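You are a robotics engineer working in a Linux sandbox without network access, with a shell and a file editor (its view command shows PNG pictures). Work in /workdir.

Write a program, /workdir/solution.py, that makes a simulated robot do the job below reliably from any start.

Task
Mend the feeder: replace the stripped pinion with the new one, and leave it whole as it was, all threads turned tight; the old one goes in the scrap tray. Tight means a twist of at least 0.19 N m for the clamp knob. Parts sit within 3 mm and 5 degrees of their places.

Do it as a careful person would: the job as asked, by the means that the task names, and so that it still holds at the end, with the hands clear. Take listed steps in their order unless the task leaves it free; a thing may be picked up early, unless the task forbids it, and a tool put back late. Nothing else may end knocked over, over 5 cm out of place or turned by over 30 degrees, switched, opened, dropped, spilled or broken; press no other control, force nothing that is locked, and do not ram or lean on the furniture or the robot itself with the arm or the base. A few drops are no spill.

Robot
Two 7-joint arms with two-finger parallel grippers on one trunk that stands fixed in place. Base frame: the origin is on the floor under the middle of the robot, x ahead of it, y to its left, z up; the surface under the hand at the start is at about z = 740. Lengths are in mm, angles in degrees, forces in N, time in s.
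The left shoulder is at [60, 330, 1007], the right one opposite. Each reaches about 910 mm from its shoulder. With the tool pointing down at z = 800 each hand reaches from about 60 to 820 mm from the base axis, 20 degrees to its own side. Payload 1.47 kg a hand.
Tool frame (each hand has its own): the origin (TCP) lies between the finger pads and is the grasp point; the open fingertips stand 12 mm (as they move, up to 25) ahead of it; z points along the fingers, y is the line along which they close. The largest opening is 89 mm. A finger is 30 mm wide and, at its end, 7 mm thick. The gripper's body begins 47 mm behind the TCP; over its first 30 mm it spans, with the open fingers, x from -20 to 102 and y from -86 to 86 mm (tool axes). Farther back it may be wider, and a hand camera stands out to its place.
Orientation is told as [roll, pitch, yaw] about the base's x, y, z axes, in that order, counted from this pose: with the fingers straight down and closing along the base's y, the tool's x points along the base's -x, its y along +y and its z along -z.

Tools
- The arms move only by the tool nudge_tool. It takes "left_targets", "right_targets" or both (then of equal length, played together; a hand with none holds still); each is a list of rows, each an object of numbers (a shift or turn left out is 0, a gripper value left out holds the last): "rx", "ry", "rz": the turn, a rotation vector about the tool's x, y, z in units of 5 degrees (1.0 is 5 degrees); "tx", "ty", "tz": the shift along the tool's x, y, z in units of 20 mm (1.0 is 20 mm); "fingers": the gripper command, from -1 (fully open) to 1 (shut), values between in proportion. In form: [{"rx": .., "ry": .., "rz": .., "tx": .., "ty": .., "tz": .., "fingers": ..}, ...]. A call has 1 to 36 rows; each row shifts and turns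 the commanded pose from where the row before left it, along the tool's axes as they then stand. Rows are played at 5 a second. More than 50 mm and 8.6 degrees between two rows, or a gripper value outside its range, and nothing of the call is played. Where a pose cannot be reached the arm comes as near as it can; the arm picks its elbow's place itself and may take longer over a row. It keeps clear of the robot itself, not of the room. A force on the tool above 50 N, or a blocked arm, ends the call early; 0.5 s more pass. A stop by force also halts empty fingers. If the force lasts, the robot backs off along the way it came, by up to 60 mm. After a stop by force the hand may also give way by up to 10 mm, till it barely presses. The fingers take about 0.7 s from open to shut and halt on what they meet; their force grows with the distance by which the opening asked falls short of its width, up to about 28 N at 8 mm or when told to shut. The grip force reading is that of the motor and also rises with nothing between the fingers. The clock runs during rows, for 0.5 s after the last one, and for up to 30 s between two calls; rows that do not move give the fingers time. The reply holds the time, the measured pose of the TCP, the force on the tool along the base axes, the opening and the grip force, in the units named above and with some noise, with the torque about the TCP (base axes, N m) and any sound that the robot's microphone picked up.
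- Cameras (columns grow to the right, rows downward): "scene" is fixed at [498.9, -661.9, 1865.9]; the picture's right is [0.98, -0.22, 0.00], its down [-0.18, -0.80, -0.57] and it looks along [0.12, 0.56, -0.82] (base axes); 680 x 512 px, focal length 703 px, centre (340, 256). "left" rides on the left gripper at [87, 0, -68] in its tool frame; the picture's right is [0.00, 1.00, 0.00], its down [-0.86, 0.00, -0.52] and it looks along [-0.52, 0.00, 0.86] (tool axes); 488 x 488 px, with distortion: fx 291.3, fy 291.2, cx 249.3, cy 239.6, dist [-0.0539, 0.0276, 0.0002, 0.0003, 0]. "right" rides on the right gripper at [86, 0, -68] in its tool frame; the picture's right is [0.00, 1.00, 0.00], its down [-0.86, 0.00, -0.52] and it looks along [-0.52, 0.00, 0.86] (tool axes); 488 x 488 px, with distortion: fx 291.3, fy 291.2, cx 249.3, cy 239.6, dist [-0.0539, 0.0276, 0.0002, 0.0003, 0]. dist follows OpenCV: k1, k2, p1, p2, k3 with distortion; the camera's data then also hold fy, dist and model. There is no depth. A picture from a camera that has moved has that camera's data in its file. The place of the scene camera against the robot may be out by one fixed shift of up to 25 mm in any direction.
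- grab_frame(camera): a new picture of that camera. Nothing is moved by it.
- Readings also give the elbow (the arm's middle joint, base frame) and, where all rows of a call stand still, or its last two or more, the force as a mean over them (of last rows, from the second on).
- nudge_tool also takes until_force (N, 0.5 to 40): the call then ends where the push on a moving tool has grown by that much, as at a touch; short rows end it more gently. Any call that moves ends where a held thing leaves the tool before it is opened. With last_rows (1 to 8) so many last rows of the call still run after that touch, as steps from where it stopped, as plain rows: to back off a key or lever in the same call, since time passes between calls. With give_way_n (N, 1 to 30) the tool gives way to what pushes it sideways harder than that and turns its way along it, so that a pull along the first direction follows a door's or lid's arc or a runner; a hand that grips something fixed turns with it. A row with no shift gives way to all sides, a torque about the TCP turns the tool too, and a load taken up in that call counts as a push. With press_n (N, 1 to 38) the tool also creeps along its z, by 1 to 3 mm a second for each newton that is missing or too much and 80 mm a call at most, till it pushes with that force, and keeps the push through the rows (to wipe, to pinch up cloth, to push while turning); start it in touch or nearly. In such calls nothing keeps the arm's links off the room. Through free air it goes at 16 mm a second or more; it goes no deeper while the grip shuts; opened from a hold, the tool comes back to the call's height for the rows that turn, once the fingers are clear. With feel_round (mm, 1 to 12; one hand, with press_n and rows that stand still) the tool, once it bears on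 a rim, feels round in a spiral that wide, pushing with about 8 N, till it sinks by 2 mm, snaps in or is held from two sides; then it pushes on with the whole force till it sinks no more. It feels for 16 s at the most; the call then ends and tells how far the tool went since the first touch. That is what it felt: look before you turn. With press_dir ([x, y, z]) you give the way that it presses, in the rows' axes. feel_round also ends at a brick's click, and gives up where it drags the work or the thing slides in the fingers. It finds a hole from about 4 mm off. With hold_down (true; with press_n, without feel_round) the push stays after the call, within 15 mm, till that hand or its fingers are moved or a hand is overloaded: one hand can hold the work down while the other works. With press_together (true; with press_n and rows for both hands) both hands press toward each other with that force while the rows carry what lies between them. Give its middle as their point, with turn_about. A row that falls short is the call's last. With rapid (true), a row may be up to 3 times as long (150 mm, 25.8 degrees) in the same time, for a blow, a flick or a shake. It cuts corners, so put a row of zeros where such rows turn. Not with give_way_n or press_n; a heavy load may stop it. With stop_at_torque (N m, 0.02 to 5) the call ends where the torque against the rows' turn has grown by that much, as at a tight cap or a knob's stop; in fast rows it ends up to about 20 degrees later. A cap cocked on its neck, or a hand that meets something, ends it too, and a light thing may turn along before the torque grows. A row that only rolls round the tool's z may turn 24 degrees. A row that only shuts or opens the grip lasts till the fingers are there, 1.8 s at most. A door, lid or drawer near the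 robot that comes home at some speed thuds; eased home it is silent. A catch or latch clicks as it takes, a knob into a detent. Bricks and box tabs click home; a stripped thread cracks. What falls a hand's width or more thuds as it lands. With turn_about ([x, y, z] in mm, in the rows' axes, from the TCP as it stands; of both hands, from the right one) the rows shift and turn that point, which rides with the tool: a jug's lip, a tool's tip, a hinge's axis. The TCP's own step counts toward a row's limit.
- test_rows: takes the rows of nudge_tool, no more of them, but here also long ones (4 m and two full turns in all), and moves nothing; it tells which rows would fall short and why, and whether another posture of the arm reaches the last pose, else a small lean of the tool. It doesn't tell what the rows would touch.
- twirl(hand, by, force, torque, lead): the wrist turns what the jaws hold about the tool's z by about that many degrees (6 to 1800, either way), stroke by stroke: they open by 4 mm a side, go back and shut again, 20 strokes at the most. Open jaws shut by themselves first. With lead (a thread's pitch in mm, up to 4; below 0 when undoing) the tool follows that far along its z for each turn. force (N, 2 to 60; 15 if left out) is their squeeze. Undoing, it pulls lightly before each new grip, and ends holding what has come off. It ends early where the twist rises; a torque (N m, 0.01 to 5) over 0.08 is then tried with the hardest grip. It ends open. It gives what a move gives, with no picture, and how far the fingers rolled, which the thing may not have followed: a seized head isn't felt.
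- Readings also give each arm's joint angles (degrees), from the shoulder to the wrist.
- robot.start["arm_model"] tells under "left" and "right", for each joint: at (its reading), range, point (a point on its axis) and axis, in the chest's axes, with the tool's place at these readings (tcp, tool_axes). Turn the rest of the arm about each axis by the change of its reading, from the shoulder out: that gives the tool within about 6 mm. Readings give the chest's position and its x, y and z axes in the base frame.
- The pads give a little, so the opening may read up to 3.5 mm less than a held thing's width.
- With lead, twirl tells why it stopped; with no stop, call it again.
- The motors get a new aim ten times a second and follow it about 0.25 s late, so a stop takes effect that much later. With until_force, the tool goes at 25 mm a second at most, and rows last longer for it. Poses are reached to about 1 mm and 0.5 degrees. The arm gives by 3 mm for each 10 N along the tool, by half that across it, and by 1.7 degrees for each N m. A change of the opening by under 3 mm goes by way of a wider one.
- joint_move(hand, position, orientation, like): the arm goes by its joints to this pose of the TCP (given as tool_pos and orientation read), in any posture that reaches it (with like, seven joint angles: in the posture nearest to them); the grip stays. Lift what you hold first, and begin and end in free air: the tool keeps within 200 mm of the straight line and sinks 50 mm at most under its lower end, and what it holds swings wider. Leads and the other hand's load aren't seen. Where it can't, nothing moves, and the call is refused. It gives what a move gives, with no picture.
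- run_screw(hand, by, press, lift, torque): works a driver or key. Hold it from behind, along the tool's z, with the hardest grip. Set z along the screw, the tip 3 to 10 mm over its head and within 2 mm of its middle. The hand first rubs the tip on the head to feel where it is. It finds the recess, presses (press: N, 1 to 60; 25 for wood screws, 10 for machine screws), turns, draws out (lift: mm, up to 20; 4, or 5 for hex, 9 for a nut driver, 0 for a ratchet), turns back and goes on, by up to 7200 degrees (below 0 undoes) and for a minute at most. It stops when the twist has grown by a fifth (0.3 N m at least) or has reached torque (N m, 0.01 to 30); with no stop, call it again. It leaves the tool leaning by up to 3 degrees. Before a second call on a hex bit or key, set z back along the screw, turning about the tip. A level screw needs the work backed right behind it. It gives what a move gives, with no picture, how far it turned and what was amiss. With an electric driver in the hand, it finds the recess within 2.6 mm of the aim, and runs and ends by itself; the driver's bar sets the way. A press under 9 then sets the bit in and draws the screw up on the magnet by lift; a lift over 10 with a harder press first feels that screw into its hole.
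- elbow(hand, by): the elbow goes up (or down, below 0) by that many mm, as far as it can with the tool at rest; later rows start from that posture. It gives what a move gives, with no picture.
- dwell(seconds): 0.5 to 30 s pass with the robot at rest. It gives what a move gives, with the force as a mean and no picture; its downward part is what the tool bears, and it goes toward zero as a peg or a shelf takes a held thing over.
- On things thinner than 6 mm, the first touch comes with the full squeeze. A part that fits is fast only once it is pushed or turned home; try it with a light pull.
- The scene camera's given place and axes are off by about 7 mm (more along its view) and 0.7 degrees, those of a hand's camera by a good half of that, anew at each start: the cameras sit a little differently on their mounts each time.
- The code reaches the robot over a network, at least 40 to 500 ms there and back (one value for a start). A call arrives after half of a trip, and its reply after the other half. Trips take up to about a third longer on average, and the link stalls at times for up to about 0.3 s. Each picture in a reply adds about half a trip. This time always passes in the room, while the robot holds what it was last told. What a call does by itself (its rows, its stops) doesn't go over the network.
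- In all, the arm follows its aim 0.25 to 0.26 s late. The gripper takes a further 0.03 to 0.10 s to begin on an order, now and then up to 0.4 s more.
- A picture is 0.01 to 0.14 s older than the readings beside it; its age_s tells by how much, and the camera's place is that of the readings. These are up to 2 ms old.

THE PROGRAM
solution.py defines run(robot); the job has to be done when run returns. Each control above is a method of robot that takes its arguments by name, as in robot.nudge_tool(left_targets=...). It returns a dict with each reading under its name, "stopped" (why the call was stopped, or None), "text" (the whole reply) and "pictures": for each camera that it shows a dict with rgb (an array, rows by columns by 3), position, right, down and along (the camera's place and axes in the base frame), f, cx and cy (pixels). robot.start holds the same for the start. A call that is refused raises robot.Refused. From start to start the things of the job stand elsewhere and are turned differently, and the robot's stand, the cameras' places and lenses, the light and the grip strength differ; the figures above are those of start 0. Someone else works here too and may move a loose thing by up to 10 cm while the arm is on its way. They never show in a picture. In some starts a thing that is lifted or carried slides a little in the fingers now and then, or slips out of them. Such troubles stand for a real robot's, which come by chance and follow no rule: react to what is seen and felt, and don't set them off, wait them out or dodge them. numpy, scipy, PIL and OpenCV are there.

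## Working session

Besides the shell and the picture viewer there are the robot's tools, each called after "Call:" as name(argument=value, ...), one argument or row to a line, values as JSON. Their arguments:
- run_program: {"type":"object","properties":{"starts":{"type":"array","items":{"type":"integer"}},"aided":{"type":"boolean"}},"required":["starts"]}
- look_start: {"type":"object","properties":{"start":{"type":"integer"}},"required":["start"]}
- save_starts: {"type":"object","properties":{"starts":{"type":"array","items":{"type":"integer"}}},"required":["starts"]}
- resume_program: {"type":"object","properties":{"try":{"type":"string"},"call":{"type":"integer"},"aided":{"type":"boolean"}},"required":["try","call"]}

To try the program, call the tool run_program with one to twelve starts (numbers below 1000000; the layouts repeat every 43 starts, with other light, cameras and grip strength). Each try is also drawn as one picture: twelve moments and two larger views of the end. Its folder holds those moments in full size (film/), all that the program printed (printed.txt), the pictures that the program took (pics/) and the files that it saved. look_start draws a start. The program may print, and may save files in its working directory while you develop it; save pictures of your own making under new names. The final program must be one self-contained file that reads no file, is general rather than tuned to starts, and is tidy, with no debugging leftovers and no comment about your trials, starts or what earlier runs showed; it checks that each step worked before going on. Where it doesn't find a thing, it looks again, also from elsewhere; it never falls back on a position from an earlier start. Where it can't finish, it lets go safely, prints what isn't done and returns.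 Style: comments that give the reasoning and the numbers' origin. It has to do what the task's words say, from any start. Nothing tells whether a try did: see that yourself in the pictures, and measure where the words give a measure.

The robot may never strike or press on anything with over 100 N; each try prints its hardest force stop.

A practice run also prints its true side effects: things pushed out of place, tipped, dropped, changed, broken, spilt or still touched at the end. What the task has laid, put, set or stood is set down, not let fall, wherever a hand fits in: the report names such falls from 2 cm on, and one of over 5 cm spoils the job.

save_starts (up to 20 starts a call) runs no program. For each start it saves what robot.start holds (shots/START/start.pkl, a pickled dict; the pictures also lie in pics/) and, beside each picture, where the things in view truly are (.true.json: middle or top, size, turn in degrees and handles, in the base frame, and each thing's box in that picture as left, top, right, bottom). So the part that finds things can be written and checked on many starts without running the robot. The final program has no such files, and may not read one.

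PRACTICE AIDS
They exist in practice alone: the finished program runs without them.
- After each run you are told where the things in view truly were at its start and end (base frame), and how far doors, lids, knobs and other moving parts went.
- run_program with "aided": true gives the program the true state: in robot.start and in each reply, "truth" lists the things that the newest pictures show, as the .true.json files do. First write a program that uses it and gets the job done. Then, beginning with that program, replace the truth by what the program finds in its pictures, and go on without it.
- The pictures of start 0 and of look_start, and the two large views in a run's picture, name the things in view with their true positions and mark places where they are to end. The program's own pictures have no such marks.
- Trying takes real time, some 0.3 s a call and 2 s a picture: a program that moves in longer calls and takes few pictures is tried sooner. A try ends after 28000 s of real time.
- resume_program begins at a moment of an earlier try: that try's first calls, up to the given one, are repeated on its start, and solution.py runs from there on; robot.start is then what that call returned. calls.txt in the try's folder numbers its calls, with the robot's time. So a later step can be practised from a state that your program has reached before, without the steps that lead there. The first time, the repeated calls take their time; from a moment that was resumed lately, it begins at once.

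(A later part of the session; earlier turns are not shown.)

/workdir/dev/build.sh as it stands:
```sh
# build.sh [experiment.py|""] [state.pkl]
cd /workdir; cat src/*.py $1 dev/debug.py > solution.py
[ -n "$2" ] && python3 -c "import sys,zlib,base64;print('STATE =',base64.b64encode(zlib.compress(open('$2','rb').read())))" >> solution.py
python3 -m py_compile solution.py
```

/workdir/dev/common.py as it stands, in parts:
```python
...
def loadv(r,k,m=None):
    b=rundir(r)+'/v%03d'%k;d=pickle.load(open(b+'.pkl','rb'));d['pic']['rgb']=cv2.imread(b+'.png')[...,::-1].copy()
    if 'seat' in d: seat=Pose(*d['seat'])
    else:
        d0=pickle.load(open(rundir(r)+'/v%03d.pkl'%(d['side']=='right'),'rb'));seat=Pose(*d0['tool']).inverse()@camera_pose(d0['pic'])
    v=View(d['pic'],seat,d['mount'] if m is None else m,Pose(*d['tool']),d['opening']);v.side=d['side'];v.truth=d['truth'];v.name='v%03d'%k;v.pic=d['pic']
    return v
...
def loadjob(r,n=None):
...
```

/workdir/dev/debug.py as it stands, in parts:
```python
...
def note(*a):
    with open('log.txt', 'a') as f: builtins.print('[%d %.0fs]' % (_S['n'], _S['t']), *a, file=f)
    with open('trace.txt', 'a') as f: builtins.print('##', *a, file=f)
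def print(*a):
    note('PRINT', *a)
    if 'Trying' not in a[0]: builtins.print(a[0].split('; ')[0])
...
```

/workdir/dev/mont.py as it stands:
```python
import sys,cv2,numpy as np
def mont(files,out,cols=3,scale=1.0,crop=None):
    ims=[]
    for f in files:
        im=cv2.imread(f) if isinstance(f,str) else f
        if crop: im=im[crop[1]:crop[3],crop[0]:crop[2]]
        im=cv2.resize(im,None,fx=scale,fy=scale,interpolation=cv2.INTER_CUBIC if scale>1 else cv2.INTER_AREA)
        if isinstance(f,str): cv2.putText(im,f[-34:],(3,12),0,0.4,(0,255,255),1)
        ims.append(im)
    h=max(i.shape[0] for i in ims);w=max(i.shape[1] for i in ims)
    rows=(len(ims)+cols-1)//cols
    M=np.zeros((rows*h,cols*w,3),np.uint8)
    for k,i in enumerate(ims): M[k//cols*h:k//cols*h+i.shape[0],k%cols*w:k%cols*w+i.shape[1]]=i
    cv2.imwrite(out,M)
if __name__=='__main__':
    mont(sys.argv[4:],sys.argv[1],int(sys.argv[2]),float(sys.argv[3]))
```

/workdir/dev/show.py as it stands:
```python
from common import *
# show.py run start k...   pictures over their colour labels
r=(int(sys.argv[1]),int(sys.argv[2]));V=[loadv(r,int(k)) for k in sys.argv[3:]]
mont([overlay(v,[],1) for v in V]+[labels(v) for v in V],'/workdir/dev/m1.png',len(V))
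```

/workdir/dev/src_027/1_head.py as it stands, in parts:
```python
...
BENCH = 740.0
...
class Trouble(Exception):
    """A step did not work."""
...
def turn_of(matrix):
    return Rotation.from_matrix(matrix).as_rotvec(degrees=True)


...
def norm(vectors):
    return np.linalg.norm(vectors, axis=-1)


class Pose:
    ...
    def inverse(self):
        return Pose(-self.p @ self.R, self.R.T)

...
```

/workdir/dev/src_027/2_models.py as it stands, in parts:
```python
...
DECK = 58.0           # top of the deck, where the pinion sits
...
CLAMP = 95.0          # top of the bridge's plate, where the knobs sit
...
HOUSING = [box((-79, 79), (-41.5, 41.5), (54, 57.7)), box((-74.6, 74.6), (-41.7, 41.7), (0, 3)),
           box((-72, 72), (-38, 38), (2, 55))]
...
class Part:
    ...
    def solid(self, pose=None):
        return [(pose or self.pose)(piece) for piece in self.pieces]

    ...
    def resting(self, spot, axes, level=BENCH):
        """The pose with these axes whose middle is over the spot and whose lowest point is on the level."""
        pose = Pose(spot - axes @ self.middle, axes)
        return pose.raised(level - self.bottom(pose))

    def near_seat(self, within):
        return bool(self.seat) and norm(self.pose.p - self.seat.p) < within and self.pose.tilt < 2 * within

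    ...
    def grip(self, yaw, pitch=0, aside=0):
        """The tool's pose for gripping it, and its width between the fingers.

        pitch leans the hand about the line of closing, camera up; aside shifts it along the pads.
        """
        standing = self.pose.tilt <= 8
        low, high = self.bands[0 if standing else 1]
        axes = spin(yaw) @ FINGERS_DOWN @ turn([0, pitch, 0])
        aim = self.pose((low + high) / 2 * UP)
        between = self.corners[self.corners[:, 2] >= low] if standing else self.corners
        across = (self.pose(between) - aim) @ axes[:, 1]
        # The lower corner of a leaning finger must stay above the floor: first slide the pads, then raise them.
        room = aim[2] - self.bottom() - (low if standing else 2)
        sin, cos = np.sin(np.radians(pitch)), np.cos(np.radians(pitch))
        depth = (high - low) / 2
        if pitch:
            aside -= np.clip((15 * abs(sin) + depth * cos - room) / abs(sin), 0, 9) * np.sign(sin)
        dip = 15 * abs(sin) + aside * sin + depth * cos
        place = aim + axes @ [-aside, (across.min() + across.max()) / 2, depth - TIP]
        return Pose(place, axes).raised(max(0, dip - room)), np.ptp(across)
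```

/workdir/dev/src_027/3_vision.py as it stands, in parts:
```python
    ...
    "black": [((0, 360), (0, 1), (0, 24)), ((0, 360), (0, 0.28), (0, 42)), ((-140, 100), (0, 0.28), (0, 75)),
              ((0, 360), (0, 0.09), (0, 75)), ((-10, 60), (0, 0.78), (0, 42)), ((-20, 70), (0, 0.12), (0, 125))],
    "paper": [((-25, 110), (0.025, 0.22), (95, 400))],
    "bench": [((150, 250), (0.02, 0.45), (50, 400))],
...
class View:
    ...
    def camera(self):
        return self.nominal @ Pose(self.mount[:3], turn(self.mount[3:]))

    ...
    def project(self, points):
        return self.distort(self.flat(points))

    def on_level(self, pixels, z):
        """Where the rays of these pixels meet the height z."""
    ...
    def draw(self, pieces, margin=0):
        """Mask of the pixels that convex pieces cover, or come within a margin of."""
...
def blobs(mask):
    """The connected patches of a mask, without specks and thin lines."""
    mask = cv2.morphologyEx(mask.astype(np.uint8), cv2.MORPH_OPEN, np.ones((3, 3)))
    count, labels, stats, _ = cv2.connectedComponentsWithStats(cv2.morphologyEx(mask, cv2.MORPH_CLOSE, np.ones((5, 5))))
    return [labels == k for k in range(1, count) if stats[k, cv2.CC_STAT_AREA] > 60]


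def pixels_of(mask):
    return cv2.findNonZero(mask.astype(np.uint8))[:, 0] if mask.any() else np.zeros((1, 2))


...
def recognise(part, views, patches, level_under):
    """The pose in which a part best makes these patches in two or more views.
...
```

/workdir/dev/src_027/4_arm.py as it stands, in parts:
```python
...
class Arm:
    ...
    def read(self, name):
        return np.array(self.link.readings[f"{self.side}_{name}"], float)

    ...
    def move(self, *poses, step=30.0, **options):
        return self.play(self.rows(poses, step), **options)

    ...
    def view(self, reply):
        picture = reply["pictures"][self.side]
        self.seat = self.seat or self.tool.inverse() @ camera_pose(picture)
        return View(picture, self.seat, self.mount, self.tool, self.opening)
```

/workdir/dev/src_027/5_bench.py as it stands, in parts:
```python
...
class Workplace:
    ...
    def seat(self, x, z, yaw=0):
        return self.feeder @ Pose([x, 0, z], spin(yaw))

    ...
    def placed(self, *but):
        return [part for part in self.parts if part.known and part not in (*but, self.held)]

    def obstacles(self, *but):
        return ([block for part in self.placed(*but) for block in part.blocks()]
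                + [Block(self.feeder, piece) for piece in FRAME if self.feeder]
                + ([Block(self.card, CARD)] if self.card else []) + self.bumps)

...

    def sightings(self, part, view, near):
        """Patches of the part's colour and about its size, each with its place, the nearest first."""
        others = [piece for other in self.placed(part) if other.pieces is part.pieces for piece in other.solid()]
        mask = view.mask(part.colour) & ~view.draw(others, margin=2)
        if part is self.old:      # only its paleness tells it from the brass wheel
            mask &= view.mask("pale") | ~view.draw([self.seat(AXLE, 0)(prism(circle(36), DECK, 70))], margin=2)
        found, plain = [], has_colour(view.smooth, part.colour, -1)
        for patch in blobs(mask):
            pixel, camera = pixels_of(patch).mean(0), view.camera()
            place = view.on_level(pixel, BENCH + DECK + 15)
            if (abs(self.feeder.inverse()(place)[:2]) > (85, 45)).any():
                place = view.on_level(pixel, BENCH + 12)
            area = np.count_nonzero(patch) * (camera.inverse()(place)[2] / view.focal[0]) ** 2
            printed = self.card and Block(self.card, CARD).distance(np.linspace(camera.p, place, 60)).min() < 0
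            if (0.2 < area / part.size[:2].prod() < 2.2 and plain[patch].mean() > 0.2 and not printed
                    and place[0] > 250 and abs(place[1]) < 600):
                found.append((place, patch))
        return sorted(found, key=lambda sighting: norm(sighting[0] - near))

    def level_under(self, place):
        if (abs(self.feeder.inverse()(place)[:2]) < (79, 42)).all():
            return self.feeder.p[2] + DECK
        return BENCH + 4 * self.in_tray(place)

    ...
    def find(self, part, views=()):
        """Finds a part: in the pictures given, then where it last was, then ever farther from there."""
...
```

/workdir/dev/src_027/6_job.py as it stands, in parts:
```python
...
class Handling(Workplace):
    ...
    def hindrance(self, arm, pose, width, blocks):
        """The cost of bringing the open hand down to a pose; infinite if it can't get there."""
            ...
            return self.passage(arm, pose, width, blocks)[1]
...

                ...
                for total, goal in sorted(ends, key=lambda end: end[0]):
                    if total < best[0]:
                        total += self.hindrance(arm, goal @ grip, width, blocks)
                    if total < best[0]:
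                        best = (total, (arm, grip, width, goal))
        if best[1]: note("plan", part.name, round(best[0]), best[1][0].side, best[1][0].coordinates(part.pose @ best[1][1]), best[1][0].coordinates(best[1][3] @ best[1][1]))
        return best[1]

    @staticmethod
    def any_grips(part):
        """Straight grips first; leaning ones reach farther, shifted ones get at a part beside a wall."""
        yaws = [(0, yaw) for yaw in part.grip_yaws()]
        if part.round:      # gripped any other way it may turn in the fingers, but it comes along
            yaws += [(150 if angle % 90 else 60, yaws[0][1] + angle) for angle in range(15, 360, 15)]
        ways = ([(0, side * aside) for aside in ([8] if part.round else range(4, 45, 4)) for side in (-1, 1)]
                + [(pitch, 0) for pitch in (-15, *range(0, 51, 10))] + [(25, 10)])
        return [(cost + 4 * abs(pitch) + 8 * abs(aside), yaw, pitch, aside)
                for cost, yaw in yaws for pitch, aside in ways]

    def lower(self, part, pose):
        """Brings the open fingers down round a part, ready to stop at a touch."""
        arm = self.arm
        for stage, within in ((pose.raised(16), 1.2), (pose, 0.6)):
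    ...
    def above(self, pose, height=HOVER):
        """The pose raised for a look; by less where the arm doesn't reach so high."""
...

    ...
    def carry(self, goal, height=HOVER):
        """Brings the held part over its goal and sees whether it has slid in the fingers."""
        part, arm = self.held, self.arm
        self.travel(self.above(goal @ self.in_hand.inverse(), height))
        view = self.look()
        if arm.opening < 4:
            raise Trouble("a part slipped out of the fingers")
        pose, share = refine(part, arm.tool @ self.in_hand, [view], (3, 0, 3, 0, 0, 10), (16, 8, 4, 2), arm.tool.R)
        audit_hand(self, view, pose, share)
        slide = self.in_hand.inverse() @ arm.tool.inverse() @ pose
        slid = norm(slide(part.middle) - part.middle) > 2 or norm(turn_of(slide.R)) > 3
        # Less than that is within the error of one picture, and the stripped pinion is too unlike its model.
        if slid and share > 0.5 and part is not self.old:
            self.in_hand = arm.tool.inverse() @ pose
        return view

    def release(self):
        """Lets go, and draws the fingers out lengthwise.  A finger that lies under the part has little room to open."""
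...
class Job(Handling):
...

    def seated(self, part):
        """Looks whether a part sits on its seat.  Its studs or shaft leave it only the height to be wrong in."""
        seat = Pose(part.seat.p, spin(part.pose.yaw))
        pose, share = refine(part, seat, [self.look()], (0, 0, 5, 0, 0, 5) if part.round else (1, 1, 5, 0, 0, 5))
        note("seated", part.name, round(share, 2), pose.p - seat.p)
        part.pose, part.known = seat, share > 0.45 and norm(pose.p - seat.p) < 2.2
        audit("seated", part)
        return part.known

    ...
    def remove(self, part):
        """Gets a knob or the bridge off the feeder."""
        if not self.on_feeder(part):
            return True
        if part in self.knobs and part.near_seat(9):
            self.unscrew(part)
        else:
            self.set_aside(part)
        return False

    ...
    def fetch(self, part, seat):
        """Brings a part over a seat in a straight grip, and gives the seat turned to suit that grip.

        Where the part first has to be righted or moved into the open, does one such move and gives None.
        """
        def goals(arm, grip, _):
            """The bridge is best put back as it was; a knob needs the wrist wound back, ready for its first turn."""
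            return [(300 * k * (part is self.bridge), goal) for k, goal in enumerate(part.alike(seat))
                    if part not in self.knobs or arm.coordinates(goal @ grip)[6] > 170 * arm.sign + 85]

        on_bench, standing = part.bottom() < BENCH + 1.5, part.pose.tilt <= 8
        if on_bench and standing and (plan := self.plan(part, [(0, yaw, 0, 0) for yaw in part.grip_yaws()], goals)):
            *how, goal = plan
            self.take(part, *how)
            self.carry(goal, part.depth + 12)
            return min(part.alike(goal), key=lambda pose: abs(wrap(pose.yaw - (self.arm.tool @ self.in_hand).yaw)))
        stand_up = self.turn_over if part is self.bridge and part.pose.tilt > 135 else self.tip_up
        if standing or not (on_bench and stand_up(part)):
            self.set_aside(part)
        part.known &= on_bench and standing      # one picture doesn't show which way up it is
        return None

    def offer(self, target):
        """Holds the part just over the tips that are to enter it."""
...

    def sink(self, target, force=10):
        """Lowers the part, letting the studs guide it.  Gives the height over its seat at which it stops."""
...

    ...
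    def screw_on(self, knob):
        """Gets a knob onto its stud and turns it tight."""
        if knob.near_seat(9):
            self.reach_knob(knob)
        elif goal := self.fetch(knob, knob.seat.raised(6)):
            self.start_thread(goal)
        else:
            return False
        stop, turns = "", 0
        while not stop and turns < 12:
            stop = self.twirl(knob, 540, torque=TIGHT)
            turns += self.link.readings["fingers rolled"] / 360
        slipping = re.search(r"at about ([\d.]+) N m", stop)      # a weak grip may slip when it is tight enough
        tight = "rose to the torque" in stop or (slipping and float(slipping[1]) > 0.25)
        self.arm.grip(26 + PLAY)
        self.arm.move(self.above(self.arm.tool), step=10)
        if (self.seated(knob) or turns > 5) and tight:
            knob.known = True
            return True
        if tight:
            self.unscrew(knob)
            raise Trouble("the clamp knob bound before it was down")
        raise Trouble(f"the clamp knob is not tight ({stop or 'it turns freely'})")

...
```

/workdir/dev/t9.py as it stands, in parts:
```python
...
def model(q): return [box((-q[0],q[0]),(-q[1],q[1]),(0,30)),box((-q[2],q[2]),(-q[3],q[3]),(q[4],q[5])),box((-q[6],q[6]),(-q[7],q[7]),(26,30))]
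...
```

View /workdir/dev/m1.png

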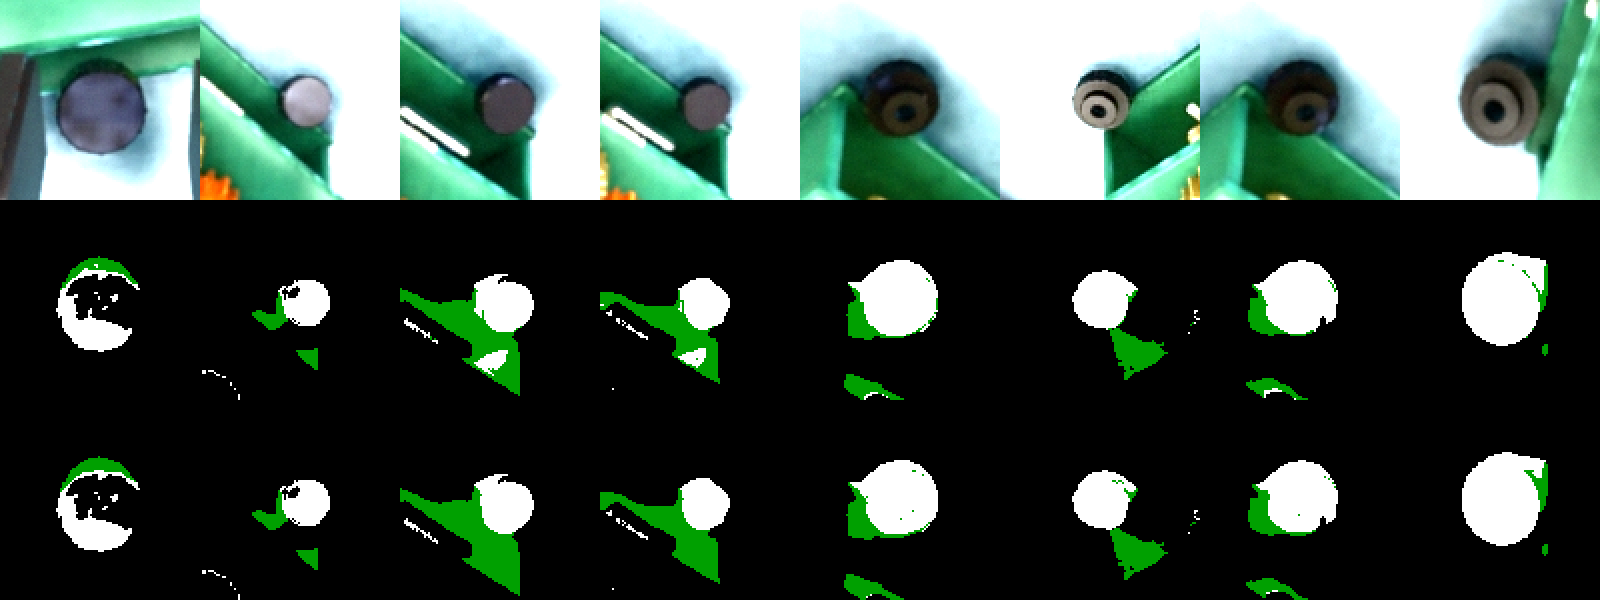

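```bash
cd /workdir && python3 - <<'E'
def sub(f,a,b):
    s=open(f).read(); assert s.count(a)==1,(f,a,s.count(a)); open(f,'w').write(s.replace(a,b))
sub('src/2_models.py','''            aside -= np.clip((15 * abs(sin) + depth * cos - room) / abs(sin), 0, 9) * np.sign(sin)
''','''            aside = min(9, aside - np.clip((15 * abs(sin) + depth * cos - room) / abs(sin), 0, 9) * np.sign(sin))
''')
sub('src/6_job.py','+ [(25, 10)])','+ [(10, 17), (25, 10)])')
sub('src/3_vision.py','''              ((0, 360), (0, 0.09), (0, 75)), ((-10, 60), (0, 0.78), (0, 42)), ((-20, 70), (0, 0.12), (0, 125))],
''','''              ((0, 360), (0, 0.09), (0, 75)), ((-10, 60), (0, 0.78), (0, 42)), ((220, 300), (0, 0.5), (0, 55)),
              ((-20, 70), (0, 0.12), (0, 125))],
''')
sub('src/5_bench.py','''    def sightings(self, part, view, near):
        """Patches of the part's colour and about its size, each with its place, the nearest first."""
        others = [piece for other in self.placed(part) if other.pieces is part.pieces for piece in other.solid()]
        mask = view.mask(part.colour) & ~view.draw(others, margin=2)
''','''    def twin(self, part, view):
        """The pixels that another part of the same shape covers."""
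        return view.draw([piece for other in self.placed(part) if other.pieces is part.pieces
                          for piece in other.solid()], margin=3)

    def sightings(self, part, view, near):
        """Patches of the part's colour and about its size, each with its place, the nearest first."""
        mask = view.mask(part.colour) & ~self.twin(part, view)
        if part in self.knobs:      # the inside of the housing is as dark, but green
            mask &= ~view.mask("green") | ~view.draw([self.feeder(HOUSING[2])], margin=4)
''')
sub('src/6_job.py','''            raise Trouble("a part slipped out of the fingers")
        pose, share''','''            raise Trouble("a part slipped out of the fingers")
        if part in self.knobs:      # the other knob, if it lies behind this one, would pass for part of it
            view.own |= self.twin(part, view)
        pose, share''')
sub('src/6_job.py','''        slid = norm(slide(part.middle) - part.middle) > 2 or norm(turn_of(slide.R)) > 3
        # Less than that is within the error of one picture, and the stripped pinion is too unlike its model.
        if slid and share > 0.5 and part is not self.old:
''','''        shift, twist = norm(slide(part.middle) - part.middle), norm(turn_of(slide.R))
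        # A smaller slide is within the error of one picture, and a larger one would have taken it off the pads.
        # The stripped pinion is too unlike its model to tell.
        if (shift > 2 or twist > 3) and shift < 12 and share > 0.5 and part is not self.old:
''')
sub('src/6_job.py','''        part.known &= on_bench and standing      # one picture doesn't show which way up it is
''','''        part.known = False      # one picture doesn't show which way up it is
''')
E
cd dev && cat > t16.py <<'E'
from common import *
job=loadjob((26,61))
k=job.knobs[1]; k.pose=k.resting(np.array([601,-58,740.]),np.eye(3)); k.known=True
blocks=job.obstacles(k)
tool,w=k.grip(180,10,17); print(tool.p,[job.hindrance(a,tool,w,blocks) for a in job.arms])
for r,pairs,c in (((26,61),((56,57),(62,63)),[601,-58,751.]),((26,63),((45,46),(45,47)),[556,-7,751.])):
    job=loadjob(r);k=job.knobs[1]
    for pr in pairs:
        V=[loadv(r,i) for i in pr]; S=[job.sightings(k,v,np.array(c)) for v in V]
        print([[s[0] for s in x] for x in S])
        sc,lead,pose=recognise(k,V,[s[0][1] for s in S],job.level_under); print(sc,lead,pose(k.middle),pose.tilt)
r=(26,67);job=loadjob(r);k=job.knobs[1]
for i in range(77,92):
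    v=loadv(r,i); print(i,[s[0].round() for s in job.sightings(k,v,np.array([605,34,740.]))],[(t['centre'],t['tilt']) for t in v.truth if 'knob' in t['name']])
E
python3 t16.py | cut -c1-250
```

```text
[589.61 -58.   773.72] [np.float64(41.32276003834477), np.float64(41.32276003834477)]
[[array([599.91, -60.57, 752.  ]), array([637.57,  71.02, 752.  ])], [array([599.56, -56.11, 752.  ])]]
recognise clamp knob ['v056', 'v057'] [(0, np.float64(740.0), np.float64(0.75), np.float64(0.88)), (42, np.float64(740.0), np.float64(0.69), np.float64(0.8)), (42, np.float64(740.0), np.float64(0.53), np.float64(0.8)), (90, np.float64(740.0), np.floa
recognise clamp knob ['v056', 'v057'] [(11, np.float64(737.8), np.float64(0.81), np.float64(0.89)), (29, np.float64(736.1), np.float64(0.7), np.float64(0.89)), (44, np.float64(736.2), np.float64(0.79), np.float64(0.9)), (109, np.float64(735.0), np.fl
0.8178740226094133 0.0739584799335401 [601.1  -58.52 748.  ] 0.0
[[array([599.57, -60.47, 752.  ]), array([637.78,  72.29, 752.  ])], [array([600.93, -56.02, 752.  ]), array([ 728.16, -588.78,  752.  ])]]
recognise clamp knob ['v062', 'v063'] [(0, np.float64(740.0), np.float64(0.69), np.float64(0.88)), (42, np.float64(740.0), np.float64(0.29), np.float64(0.81)), (42, np.float64(740.0), np.float64(0.45), np.float64(0.8)), (90, np.float64(740.0), np.flo
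recognise clamp knob ['v062', 'v063'] [(12, np.float64(738.1), np.float64(0.73), np.float64(0.88)), (31, np.float64(736.5), np.float64(0.6), np.float64(0.88)), (19, np.float64(737.3), np.float64(0.72), np.float64(0.89)), (79, np.float64(735.5), np.fl
0.7855213126799458 0.16199596814394124 [601.06 -58.02 748.  ] 0.0
[[array([554.38,  -4.16, 752.  ]), array([693.7 , 397.31, 752.  ])], [array([555.09,  -6.7 , 752.  ]), array([701.06, 393.86, 752.  ])]]
recognise clamp knob ['v045', 'v046'] [(0, np.float64(740.0), np.float64(0.69), np.float64(0.67)), (42, np.float64(740.0), np.float64(0.5), np.float64(0.68)), (42, np.float64(740.0), np.float64(0.68), np.float64(0.72)), (90, np.float64(740.0), np.flo
recognise clamp knob ['v045', 'v046'] [(33, np.float64(735.7), np.float64(0.71), np.float64(0.71)), (44, np.float64(739.4), np.float64(0.77), np.float64(0.69)), (34, np.float64(738.5), np.float64(0.69), np.float64(0.71)), (98, np.float64(731.3), np.f
0.7122149442804597 0.011673738875902395 [553.42  -3.59 753.1 ] 90.0
[[array([554.38,  -4.16, 752.  ]), array([693.7 , 397.31, 752.  ])], [array([554.98,  -6.18, 752.  ]), array([695.19, 394.95, 752.  ])]]
recognise clamp knob ['v045', 'v047'] [(0, np.float64(740.0), np.float64(0.66), np.float64(0.69)), (42, np.float64(740.0), np.float64(0.73), np.float64(0.71)), (42, np.float64(740.0), np.float64(0.68), np.float64(0.73)), (90, np.float64(740.0), np.fl
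recognise clamp knob ['v045', 'v047'] [(19, np.float64(742.9), np.float64(0.7), np.float64(0.68)), (48, np.float64(741.1), np.float64(0.8), np.float64(0.71)), (36, np.float64(741.5), np.float64(0.81), np.float64(0.68)), (106, np.float64(740.7), np.fl
0.7643243210146655 0.045698231782986154 [553.04  -7.08 753.1 ] 90.0
77 [array([622., 100., 813.]), array([693., 548., 752.])] [([605.0, 166.0, 843.0], 0), ([605.0, 34.0, 849.0], 0)]
78 [] [([605.0, 166.0, 843.0], 0), ([605.0, 34.0, 849.0], 0)]
79 [array([580.,  27., 813.]), array([638., -69., 752.])] [([605.0, 166.0, 843.0], 0), ([605.0, 34.0, 849.0], 0)]
80 [array([627.,  86., 813.]), array([695., 554., 752.])] [([605.0, 166.0, 843.0], 0), ([605.0, 34.0, 849.0], 0)]
81 [array([635., -65., 752.])] [([605.0, 166.0, 843.0], 0), ([605.0, 34.0, 849.0], 0)]
82 [array([623.,  37., 813.])] [([605.0, 166.0, 843.0], 0), ([605.0, 34.0, 849.0], 0)]
83 [] [([605.0, 166.0, 843.0], 0), ([605.0, 34.0, 849.0], 0)]
84 [array([628., -59., 752.])] [([605.0, 166.0, 843.0], 0), ([605.0, 34.0, 849.0], 0)]
85 [array([624., -58., 752.])] [([605.0, 166.0, 843.0], 0), ([605.0, 34.0, 849.0], 0)]
86 [array([634., -64., 752.])] [([605.0, 166.0, 843.0], 0), ([605.0, 34.0, 849.0], 0)]
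87 [array([623.,  38., 813.])] [([605.0, 166.0, 843.0], 0), ([605.0, 34.0, 849.0], 0)]
88 [] [([605.0, 166.0, 843.0], 0), ([605.0, 34.0, 849.0], 0)]
89 [array([629., -59., 752.])] [([605.0, 166.0, 843.0], 0), ([605.0, 34.0, 849.0], 0)]
90 [array([623.,  50., 813.])] [([605.0, 166.0, 843.0], 0), ([605.0, 34.0, 849.0], 0)]
91 [array([574.,  32., 813.]), array([622., -58., 752.])] [([605.0, 166.0, 843.0], 0), ([605.0, 34.0, 849.0], 0)]
```

```bash
cd /workdir/dev && python3 show.py 26 67 77 79 81 && cat > t17.py <<'E'
from common import *
r=(26,67);job=loadjob(r);k=job.knobs[1]
print([(p.name,p.known,p.pose.p) for p in job.knobs])
for i in (77,79,81):
    v=loadv(r,i); c=v.project(np.array([605,34,849.])).astype(int)
    for patch in blobs(v.mask('black')&~job.twin(k,v)):
        if patch[c[1],c[0]]:
            pixel=pixels_of(patch).mean(0)
            for z in (849,813,752):
                pl=v.on_level(pixel,z); print(i,z,pl,job.feeder.inverse()(pl),np.count_nonzero(patch)*(v.camera().inverse()(pl)[2]/v.focal[0])**2/k.size[:2].prod())
E
python3 t17.py
```

```text
[('clamp knob', True, array([604.92, 166.27, 835.37])), ('clamp knob', np.True_, array([499.67,  33.43, 740.  ]))]
77 849 [605.75  36.26 849.  ] [-64.01  -0.87 108.63] 0.6633018662007372
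77 813 [621.82  99.69 813.  ] [ -0.57 -16.92  72.63] 1.151335863789773
77 752 [649.06 207.17 752.  ] [106.92 -44.12  11.63] 2.283529742275181
79 849 [602.48  32.88 849.  ] [-67.39   2.4  108.63] 0.6894608064593505
79 813 [581.3  26.9 813. ] [-73.38  23.58  72.63] 0.9146609982276394
79 752 [545.4   16.76 752.  ] [-83.54  59.47  11.63] 1.3687810344214535Traceback (most recent call last):
  File "/workdir/dev/t17.py", line 7, in <module>
    if patch[c[1],c[0]]:
       ~~~~~^^^^^^^^^^^
IndexError: index -607 is out of bounds for axis 0 with size 488
```

View /workdir/dev/m1.png

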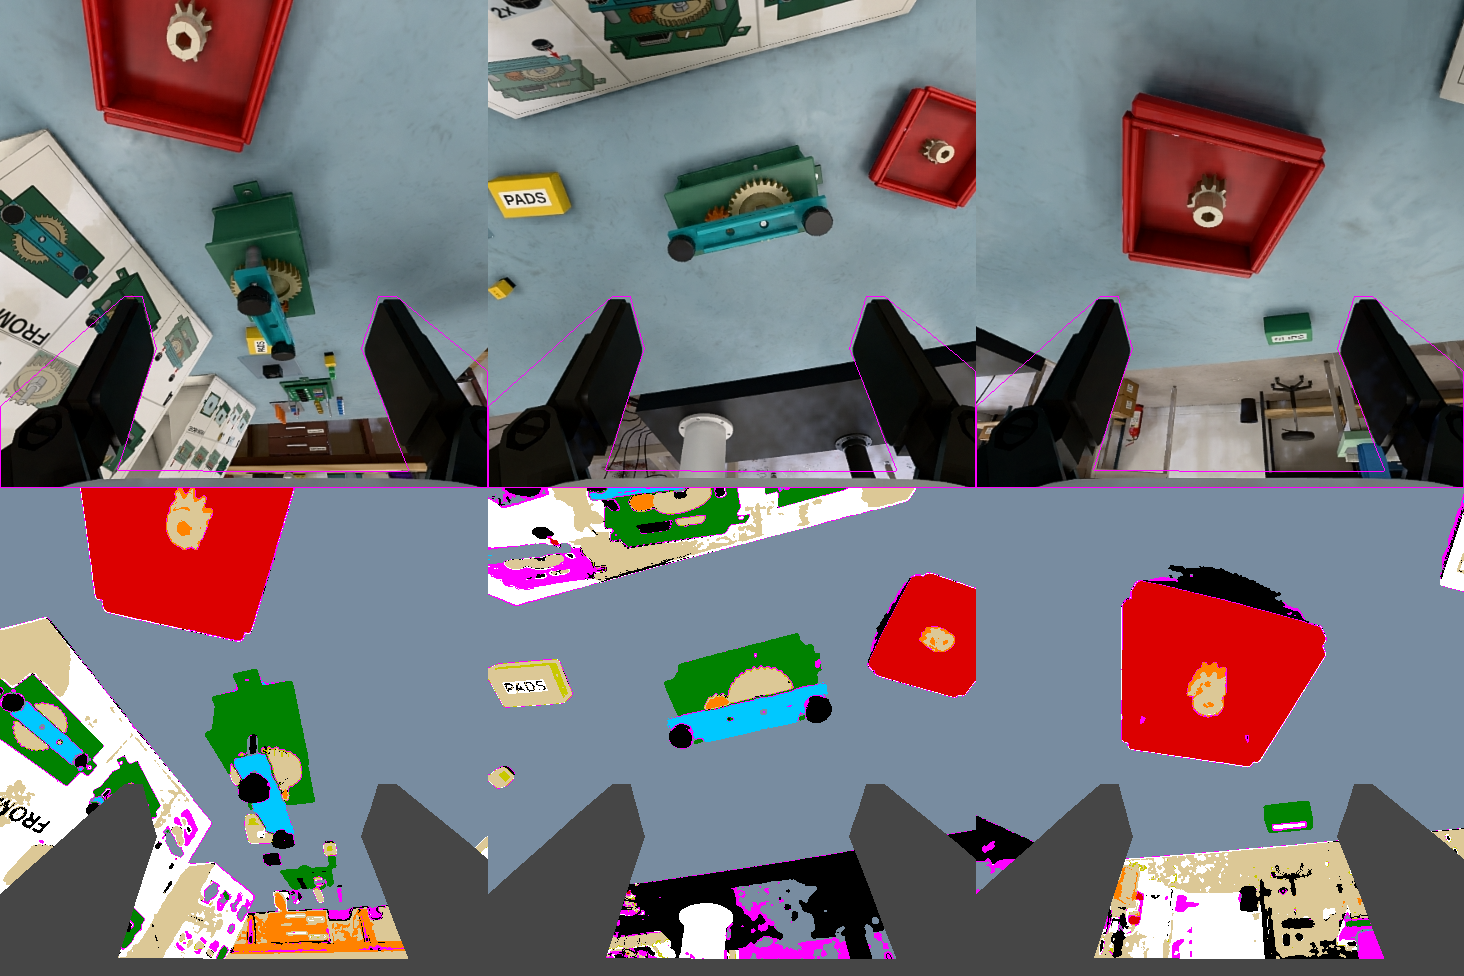

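```bash
cd /workdir && python3 - <<'E'
def sub(f,a,b):
    s=open(f).read(); assert s.count(a)==1,(f,a,s.count(a)); open(f,'w').write(s.replace(a,b))
sub('src/5_bench.py','''        for patch in blobs(mask):
            pixel, camera = pixels_of(patch).mean(0), view.camera()
            place = view.on_level(pixel, BENCH + DECK + 15)
            if (abs(self.feeder.inverse()(place)[:2]) > (85, 45)).any():
                place = view.on_level(pixel, BENCH + 12)
''','''        # A patch is put where its ray first comes down on something: the bridge, the deck or the bench.
        levels = [(CLAMP + 9, (85, 18))] * bool(self.bridge.near_seat(30)) + [(DECK + 15, (85, 45)), (12, np.inf)]
        for patch in blobs(mask):
            pixel, camera = pixels_of(patch).mean(0), view.camera()
            for height, extent in levels:
                place = view.on_level(pixel, BENCH + height)
                if (abs(self.feeder.inverse()(place)[:2]) < extent).all():
                    break
''')
sub('src/5_bench.py','''        if (abs(self.feeder.inverse()(place)[:2]) < (79, 42)).all():
            return self.feeder.p[2] + DECK
''','''        x, y, z = abs(self.feeder.inverse()(place))
        if x < 79 and y < 42:
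            return self.feeder.p[2] + (CLAMP if y < 13 and z > CLAMP + 4 else DECK)
''')
E
cat dev/x_drop.py; cat > dev/x_refind.py <<'E'

def experiment(job, steps):
    def refind(*parts):
        for p in parts:
            note('REFIND', p.name)
            try: job.find(p)
            except Trouble as t: note('REFIND FAILED', t)
            note('REFOUND', p.name, p.pose.p - p.seat.p, round(p.pose.tilt,1))
    out = []
    for s in steps:
        out.append(s)
        if 'finding' in s[0]: out.append(('refind', refind, *job.knobs, job.bridge))
        if 'bridge off' in s[0]: out.append(('refind', refind, job.old))
        if 'new pinion' in s[0] and 'fitting' in s[0]: out.append(('refind', refind, job.new))
        if 'bridge back' in s[0]: out.append(('refind', refind, job.bridge))
    st = job.start_thread
    def start(goal):
        k = job.held
        if k is job.knobs[0]: st(goal); job.arm.move(job.above(job.arm.tool))
        else:
            grip = job.in_hand.inverse(); job.offer(goal @ grip); job.sink(goal @ grip, 5); job.release()
        if k is job.knobs[1]: job.start_thread = st
        k.known = False
        raise Trouble('test: left on stud')
    job.start_thread = start
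    return out
E
bash dev/build.sh dev/x_refind.py
```

```text
# practice only: lets go of the part at a random moment of a carry
P_DROP = 0.55
def experiment(job, steps):
    rng = np.random.default_rng(int(abs(job.link.robot.start['left_tool_pos'][0] * 1000 + job.link.robot.start['right_tool_pos'][1] * 10)) + globals().get('SEED', 0))
    plain_travel, plain_play = job.travel, Arm.play
    st = dict(on=False, last=False)
    def play(arm, rows, **o):
        if not st['on']: return plain_play(arm, rows, **o)
        st['on'] = False
        k = int(rng.integers(0, len(rows)))
        rows = [dict(r) for r in rows[:k + 2]]; rows[k]['fingers'] = float(1 - 2 * (arm.opening + 6) / WIDE)
        note('INJECT drop', job.held.name, 'row', k)
        plain_play(arm, rows, **o); arm.grip(0)
        note('   dropped near', arm.tool.p)
        raise Trouble('a part slipped out of the fingers (injected)')
    def travel(goal, *a, **k):
        if job.held:
            st['on'] = bool(rng.random() < (P_DROP if st.get('step') != len(steps) else 0.2)); st['step'] = len(steps)
        return plain_travel(goal, *a, **k)
    Arm.play = play; job.travel = travel
    return steps
```

Call:
run_program(
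  starts=[67,61,63,5],
  aided=true,
)

```text
start 67: the program ran to its end; ended at 1458 s after 470 calls; force stops 0; side effects: none; picture: runs/030_start67/film.png
truly, at the start (base frame, mm): new pinion middle [695.0, 95.0, 753.0], turned 159.0 degrees; gear bridge middle [605.0, 100.0, 836.0], turned -90.0 degrees; clamp knob middle [605.0, 166.0, 843.0], turned -90.0 degrees; clamp knob middle [605.0, 34.0, 843.0], turned -90.0 degrees; stripped pinion middle [605.0, 130.0, 811.0], turned -90.0 degrees; scrap tray top [605.0, -125.0, 744.0], turned -120.0 degrees; yellow relay middle [555.0, 495.0, 753.0], turned -84.0 degrees; scrap tray middle [605.0, -125.0, 755.0], turned -120.0 degrees; pad packet middle [675.0, 360.0, 751.0], turned -100.0 degrees
truly, at the end (base frame, mm): gear bridge middle [605.0, 100.0, 836.0], turned -90.0 degrees; clamp knob middle [605.0, 166.0, 843.0], turned -129.0 degrees; clamp knob middle [605.0, 34.0, 843.0], turned -121.0 degrees; stripped pinion middle [606.0, -127.0, 757.0], turned -90.0 degrees; scrap tray top [605.0, -125.0, 744.0], turned -120.0 degrees; yellow relay middle [555.0, 495.0, 753.0], turned -84.0 degrees; terminal block middle [555.0, 555.0, 751.0], turned -94.0 degrees; clip packet middle [635.0, -360.0, 751.0], turned -1.0 degrees
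The feeder is mended.

start 61: the program ran to its end; ended at 1537 s after 469 calls; force stops 0; side effects: none; picture: runs/030_start61/film.png
truly, at the start (base frame, mm): new pinion middle [743.0, 8.0, 753.0], turned 85.0 degrees; gear bridge middle [655.0, 0.0, 836.0], turned -90.0 degrees; clamp knob middle [655.0, 66.0, 843.0], turned -90.0 degrees; clamp knob middle [655.0, -66.0, 843.0], turned -90.0 degrees; stripped pinion middle [655.0, 30.0, 811.0], turned -90.0 degrees; scrap tray top [626.0, -217.0, 744.0], turned -85.0 degrees; scrap tray middle [626.0, -217.0, 755.0], turned -85.0 degrees
truly, at the end (base frame, mm): new pinion middle [655.0, 30.0, 811.0], turned 90.0 degrees; gear bridge middle [655.0, 1.0, 836.0], turned -90.0 degrees; clamp knob middle [655.0, 66.0, 843.0], turned -131.0 degrees; clamp knob middle [655.0, -66.0, 843.0], turned -26.0 degrees; stripped pinion middle [626.0, -216.0, 757.0], turned -90.0 degrees; scrap tray top [626.0, -217.0, 744.0], turned -85.0 degrees
The feeder is mended.

start 63: the program ran to its end; ended at 1568 s after 491 calls; force stops 0; side effects: none; picture: runs/030_start63/film.png
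truly, at the start (base frame, mm): new pinion middle [510.0, -137.0, 753.0], turned -115.0 degrees; gear bridge middle [605.0, -50.0, 836.0], turned -90.0 degrees; clamp knob middle [605.0, 16.0, 843.0], turned -90.0 degrees; clamp knob middle [605.0, -116.0, 843.0], turned -90.0 degrees; stripped pinion middle [605.0, -20.0, 811.0], turned -90.0 degrees; scrap tray top [552.0, -272.0, 744.0], turned -118.0 degrees; scrap tray middle [552.0, -272.0, 755.0], turned -118.0 degrees; pad packet middle [675.0, 210.0, 751.0], turned -100.0 degrees; yellow relay middle [555.0, 345.0, 753.0], turned -84.0 degrees
truly, at the end (base frame, mm): new pinion middle [605.0, -20.0, 811.0], turned -90.0 degrees; gear bridge middle [605.0, -49.0, 836.0], turned -90.0 degrees; clamp knob middle [605.0, 16.0, 843.0], turned -128.0 degrees; clamp knob middle [605.0, -116.0, 843.0], turned -52.0 degrees; stripped pinion middle [552.0, -271.0, 757.0], turned -88.0 degrees; scrap tray top [552.0, -272.0, 744.0], turned -118.0 degrees; scrap tray middle [552.0, -272.0, 755.0], turned -118.0 degrees; clip packet middle [635.0, -510.0, 751.0], turned -1.0 degrees
The feeder is mended.

start 5: the program ran to its end; ended at 1512 s after 466 calls; force stops 0; side effects: none; picture: runs/030_start5/film.png
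truly, at the start (base frame, mm): new pinion middle [782.0, 30.0, 753.0], turned 51.0 degrees; gear bridge middle [655.0, -50.0, 836.0], turned -90.0 degrees; clamp knob middle [655.0, 16.0, 843.0], turned -90.0 degrees; clamp knob middle [655.0, -116.0, 843.0], turned -90.0 degrees; stripped pinion middle [655.0, -20.0, 811.0], turned -90.0 degrees; scrap tray top [548.0, -148.0, 744.0], turned -78.0 degrees; scrap tray middle [548.0, -148.0, 755.0], turned -78.0 degrees
truly, at the end (base frame, mm): new pinion middle [655.0, -20.0, 811.0], turned 30.0 degrees; gear bridge middle [655.0, -49.0, 836.0], turned -90.0 degrees; clamp knob middle [655.0, 16.0, 843.0], turned -123.0 degrees; clamp knob middle [655.0, -116.0, 843.0], turned -22.0 degrees; stripped pinion middle [548.0, -148.0, 757.0], turned -90.0 degrees; scrap tray top [548.0, -148.0, 744.0], turned -78.0 degrees; terminal block middle [605.0, 405.0, 751.0], turned -94.0 degrees; yellow relay middle [605.0, 345.0, 753.0], turned -84.0 degrees; terminal block middle [605.0, 460.0, 751.0], turned -85.0 degrees; scrap tray middle [548.0, -148.0, 755.0], turned -78.0 degrees
The feeder is mended.
```

```bash
cd /workdir && for d in runs/030_*; do echo == $d; grep "REFOUND\|FAILED\|PRINT\| found clamp" $d/log.txt | cut -c1-150; done
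```

```text
== runs/030_start5
[64 133s]    found clamp knob true ([655.0, 16.0, 843.0], -90.0, 0) err [-0.   0.4  0.2] yaw -12.0 tilt 0.0
[64 133s] REFOUND clamp knob [-0.05  0.17  0.  ] 0.0
[82 188s]    found clamp knob true ([655.0, -116.0, 843.0], -90.0, 0) err [0.1 0.4 0.2] yaw 6.0 tilt 0.0
[82 188s] REFOUND clamp knob [0.03 0.16 0.  ] 0.0
[94 213s] REFOUND gear bridge [-0.05  0.03 -0.39] 0.2
[184 713s] REFOUND stripped pinion [-0.35 -0.28  0.  ] 0.0
[266 853s] REFOUND new pinion [-0.18 -0.28  0.  ] 0.0
[306 918s] REFOUND gear bridge [ 0.17  0.91 -0.11] 2.7
[337 967s] PRINT Trying again: test: left on stud.
[355 1009s]    found clamp knob true ([655.0, 16.0, 848.0], 54.0, 0) err [0.1 0.3 0.3] yaw 6.0 tilt 1.5
[407 1232s] PRINT Trying again: test: left on stud.
[440 1313s]    found clamp knob true ([655.0, -116.0, 849.0], 6.0, 0) err [-0.1  0.2 -0.1] yaw 6.0 tilt 1.0
[466 1512s] PRINT The feeder is mended.
== runs/030_start61
[64 140s]    found clamp knob true ([655.0, 66.0, 843.0], -90.0, 0) err [ 0.   0.2 -0. ] yaw 0.0 tilt 0.0
[64 140s] REFOUND clamp knob [-0.13 -0.07  0.  ] 0.0
[74 166s]    found clamp knob true ([655.0, -66.0, 843.0], -90.0, 0) err [ 0.   0.1 -0. ] yaw 0.0 tilt 0.0
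[74 166s] REFOUND clamp knob [ 0.05 -0.18  0.  ] 0.0
[90 205s] REFOUND gear bridge [-1.14 -0.04  0.11] 4.8
[198 758s] REFOUND stripped pinion [-0.2  -0.32  0.  ] 0.0
[298 937s] REFOUND new pinion [ 0.05 -0.26  0.  ] 0.0
[335 998s] REFOUND gear bridge [ 0.97  0.46 -0.6 ] 3.4
[364 1041s] PRINT Trying again: test: left on stud.
[382 1081s]    found clamp knob true ([655.0, 66.0, 848.0], 54.0, 0) err [-0.1  0.2  0.3] yaw -6.0 tilt 1.9
[423 1295s] PRINT Trying again: test: left on stud.
[441 1335s]    found clamp knob true ([655.0, -66.0, 849.0], 2.0, 0) err [-0.   0.2 -0.2] yaw 10.0 tilt 0.3
[469 1537s] PRINT The feeder is mended.
== runs/030_start63
[64 142s]    found clamp knob true ([605.0, 16.0, 843.0], -90.0, 0) err [-0.   0.   0.3] yaw 12.0 tilt 0.0
[64 142s] REFOUND clamp knob [ 0.05 -0.2   0.  ] 0.0
[73 157s]    found clamp knob true ([605.0, -116.0, 843.0], -90.0, 0) err [0.1 0.3 0.3] yaw -12.0 tilt 0.0
[73 157s] REFOUND clamp knob [-0.01  0.09  0.  ] 0.0
[85 181s] REFOUND gear bridge [-0.78 -0.15 -0.15] 4.2
[182 702s] REFOUND stripped pinion [-0.12 -0.07  0.  ] 0.0
[249 832s] REFOUND new pinion [0.04 0.09 0.  ] 0.0
[282 884s] REFOUND gear bridge [-0.37  0.74 -0.24] 2.7
[306 931s] PRINT Trying again: test: left on stud.
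[318 958s]    found clamp knob true ([605.0, 16.0, 848.0], 54.0, 0) err [0.  0.  4.7] yaw 0.0 tilt 179.4
[333 980s] PRINT Trying again: the clamp knob does not come free.
[352 1029s]    found clamp knob true ([605.0, 16.0, 848.0], 53.0, 0) err [0.1 0.1 4.7] yaw -11.0 tilt 178.1
[370 1058s] PRINT Trying again: the clamp knob does not come free.
[389 1105s]    found clamp knob true ([605.0, 16.0, 848.0], 53.0, 0) err [-0.1  0.2  0.5] yaw 7.0 tilt 1.5
[434 1322s] PRINT Trying again: test: left on stud.
[452 1360s]    found clamp knob true ([605.0, -116.0, 849.0], -25.0, 0) err [0.  0.3 0.1] yaw -5.0 tilt 1.1
[491 1568s] PRINT The feeder is mended.
== runs/030_start67
[64 128s]    found clamp knob true ([605.0, 166.0, 843.0], -90.0, 0) err [-0.1  0.3  0.5] yaw -12.0 tilt 0.0
[64 128s] REFOUND clamp knob [-0.09  0.07  0.  ] 0.0
[73 145s]    found clamp knob true ([605.0, 34.0, 843.0], -90.0, 0) err [-0.2  0.5  0.5] yaw 0.0 tilt 0.0
[73 145s] REFOUND clamp knob [-0.13  0.24  0.  ] 0.0
[85 165s] REFOUND gear bridge [ 0.3  -0.07 -0.08] 0.9
[191 685s] REFOUND stripped pinion [-0.11  0.15  0.  ] 0.0
[238 761s] REFOUND new pinion [ 0.17 -0.25  0.  ] 0.0
[272 812s] REFOUND gear bridge [-0.31 -0.29 -0.18] 3.0
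[291 845s] PRINT Trying again: test: left on stud.
[309 881s]    found clamp knob true ([605.0, 166.0, 848.0], 53.0, 0) err [-0.2  0.1  4.8] yaw -11.0 tilt 178.7
[325 906s] PRINT Trying again: the clamp knob does not come free.
[343 942s]    found clamp knob true ([605.0, 166.0, 848.0], 53.0, 0) err [-0.5  0.3  4.4] yaw -11.0 tilt 179.7
[357 965s] PRINT Trying again: the clamp knob does not come free.
[375 1000s]    found clamp knob true ([605.0, 166.0, 848.0], 53.0, 0) err [-0.3  0.4  0.5] yaw -12.6 tilt 1.6
[426 1215s] PRINT Trying again: test: left on stud.
[444 1253s]    found clamp knob true ([605.0, 34.0, 849.0], -96.0, 0) err [0.1 0.4 0.2] yaw -6.0 tilt 1.1
[470 1458s] PRINT The feeder is mended.
```

```bash
cd /workdir && python3 - <<'E'
def sub(f,a,b):
    s=open(f).read(); assert s.count(a)==1,(f,a,s.count(a)); open(f,'w').write(s.replace(a,b))
sub('src/6_job.py','''    def seated(self, part):
''','''    @staticmethod
    def on_stud(knob):
        """There a knob hides its own boss, and may seem upside down; but so it could not balance on the tip."""
        return knob.near_seat(9) or (knob.pose.tilt > 170 and norm((knob.pose.p - knob.seat.p)[:2]) < 2)

    def seated(self, part):
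''')
sub('src/6_job.py','if part in self.knobs and part.near_seat(9):','if part in self.knobs and self.on_stud(part):')
sub('src/6_job.py','''        if knob.near_seat(9):
            self.reach_knob''','''        if self.on_stud(knob):
            self.reach_knob''')
E
bash dev/build.sh dev/x_drop.py
```

```text
(no output)
```

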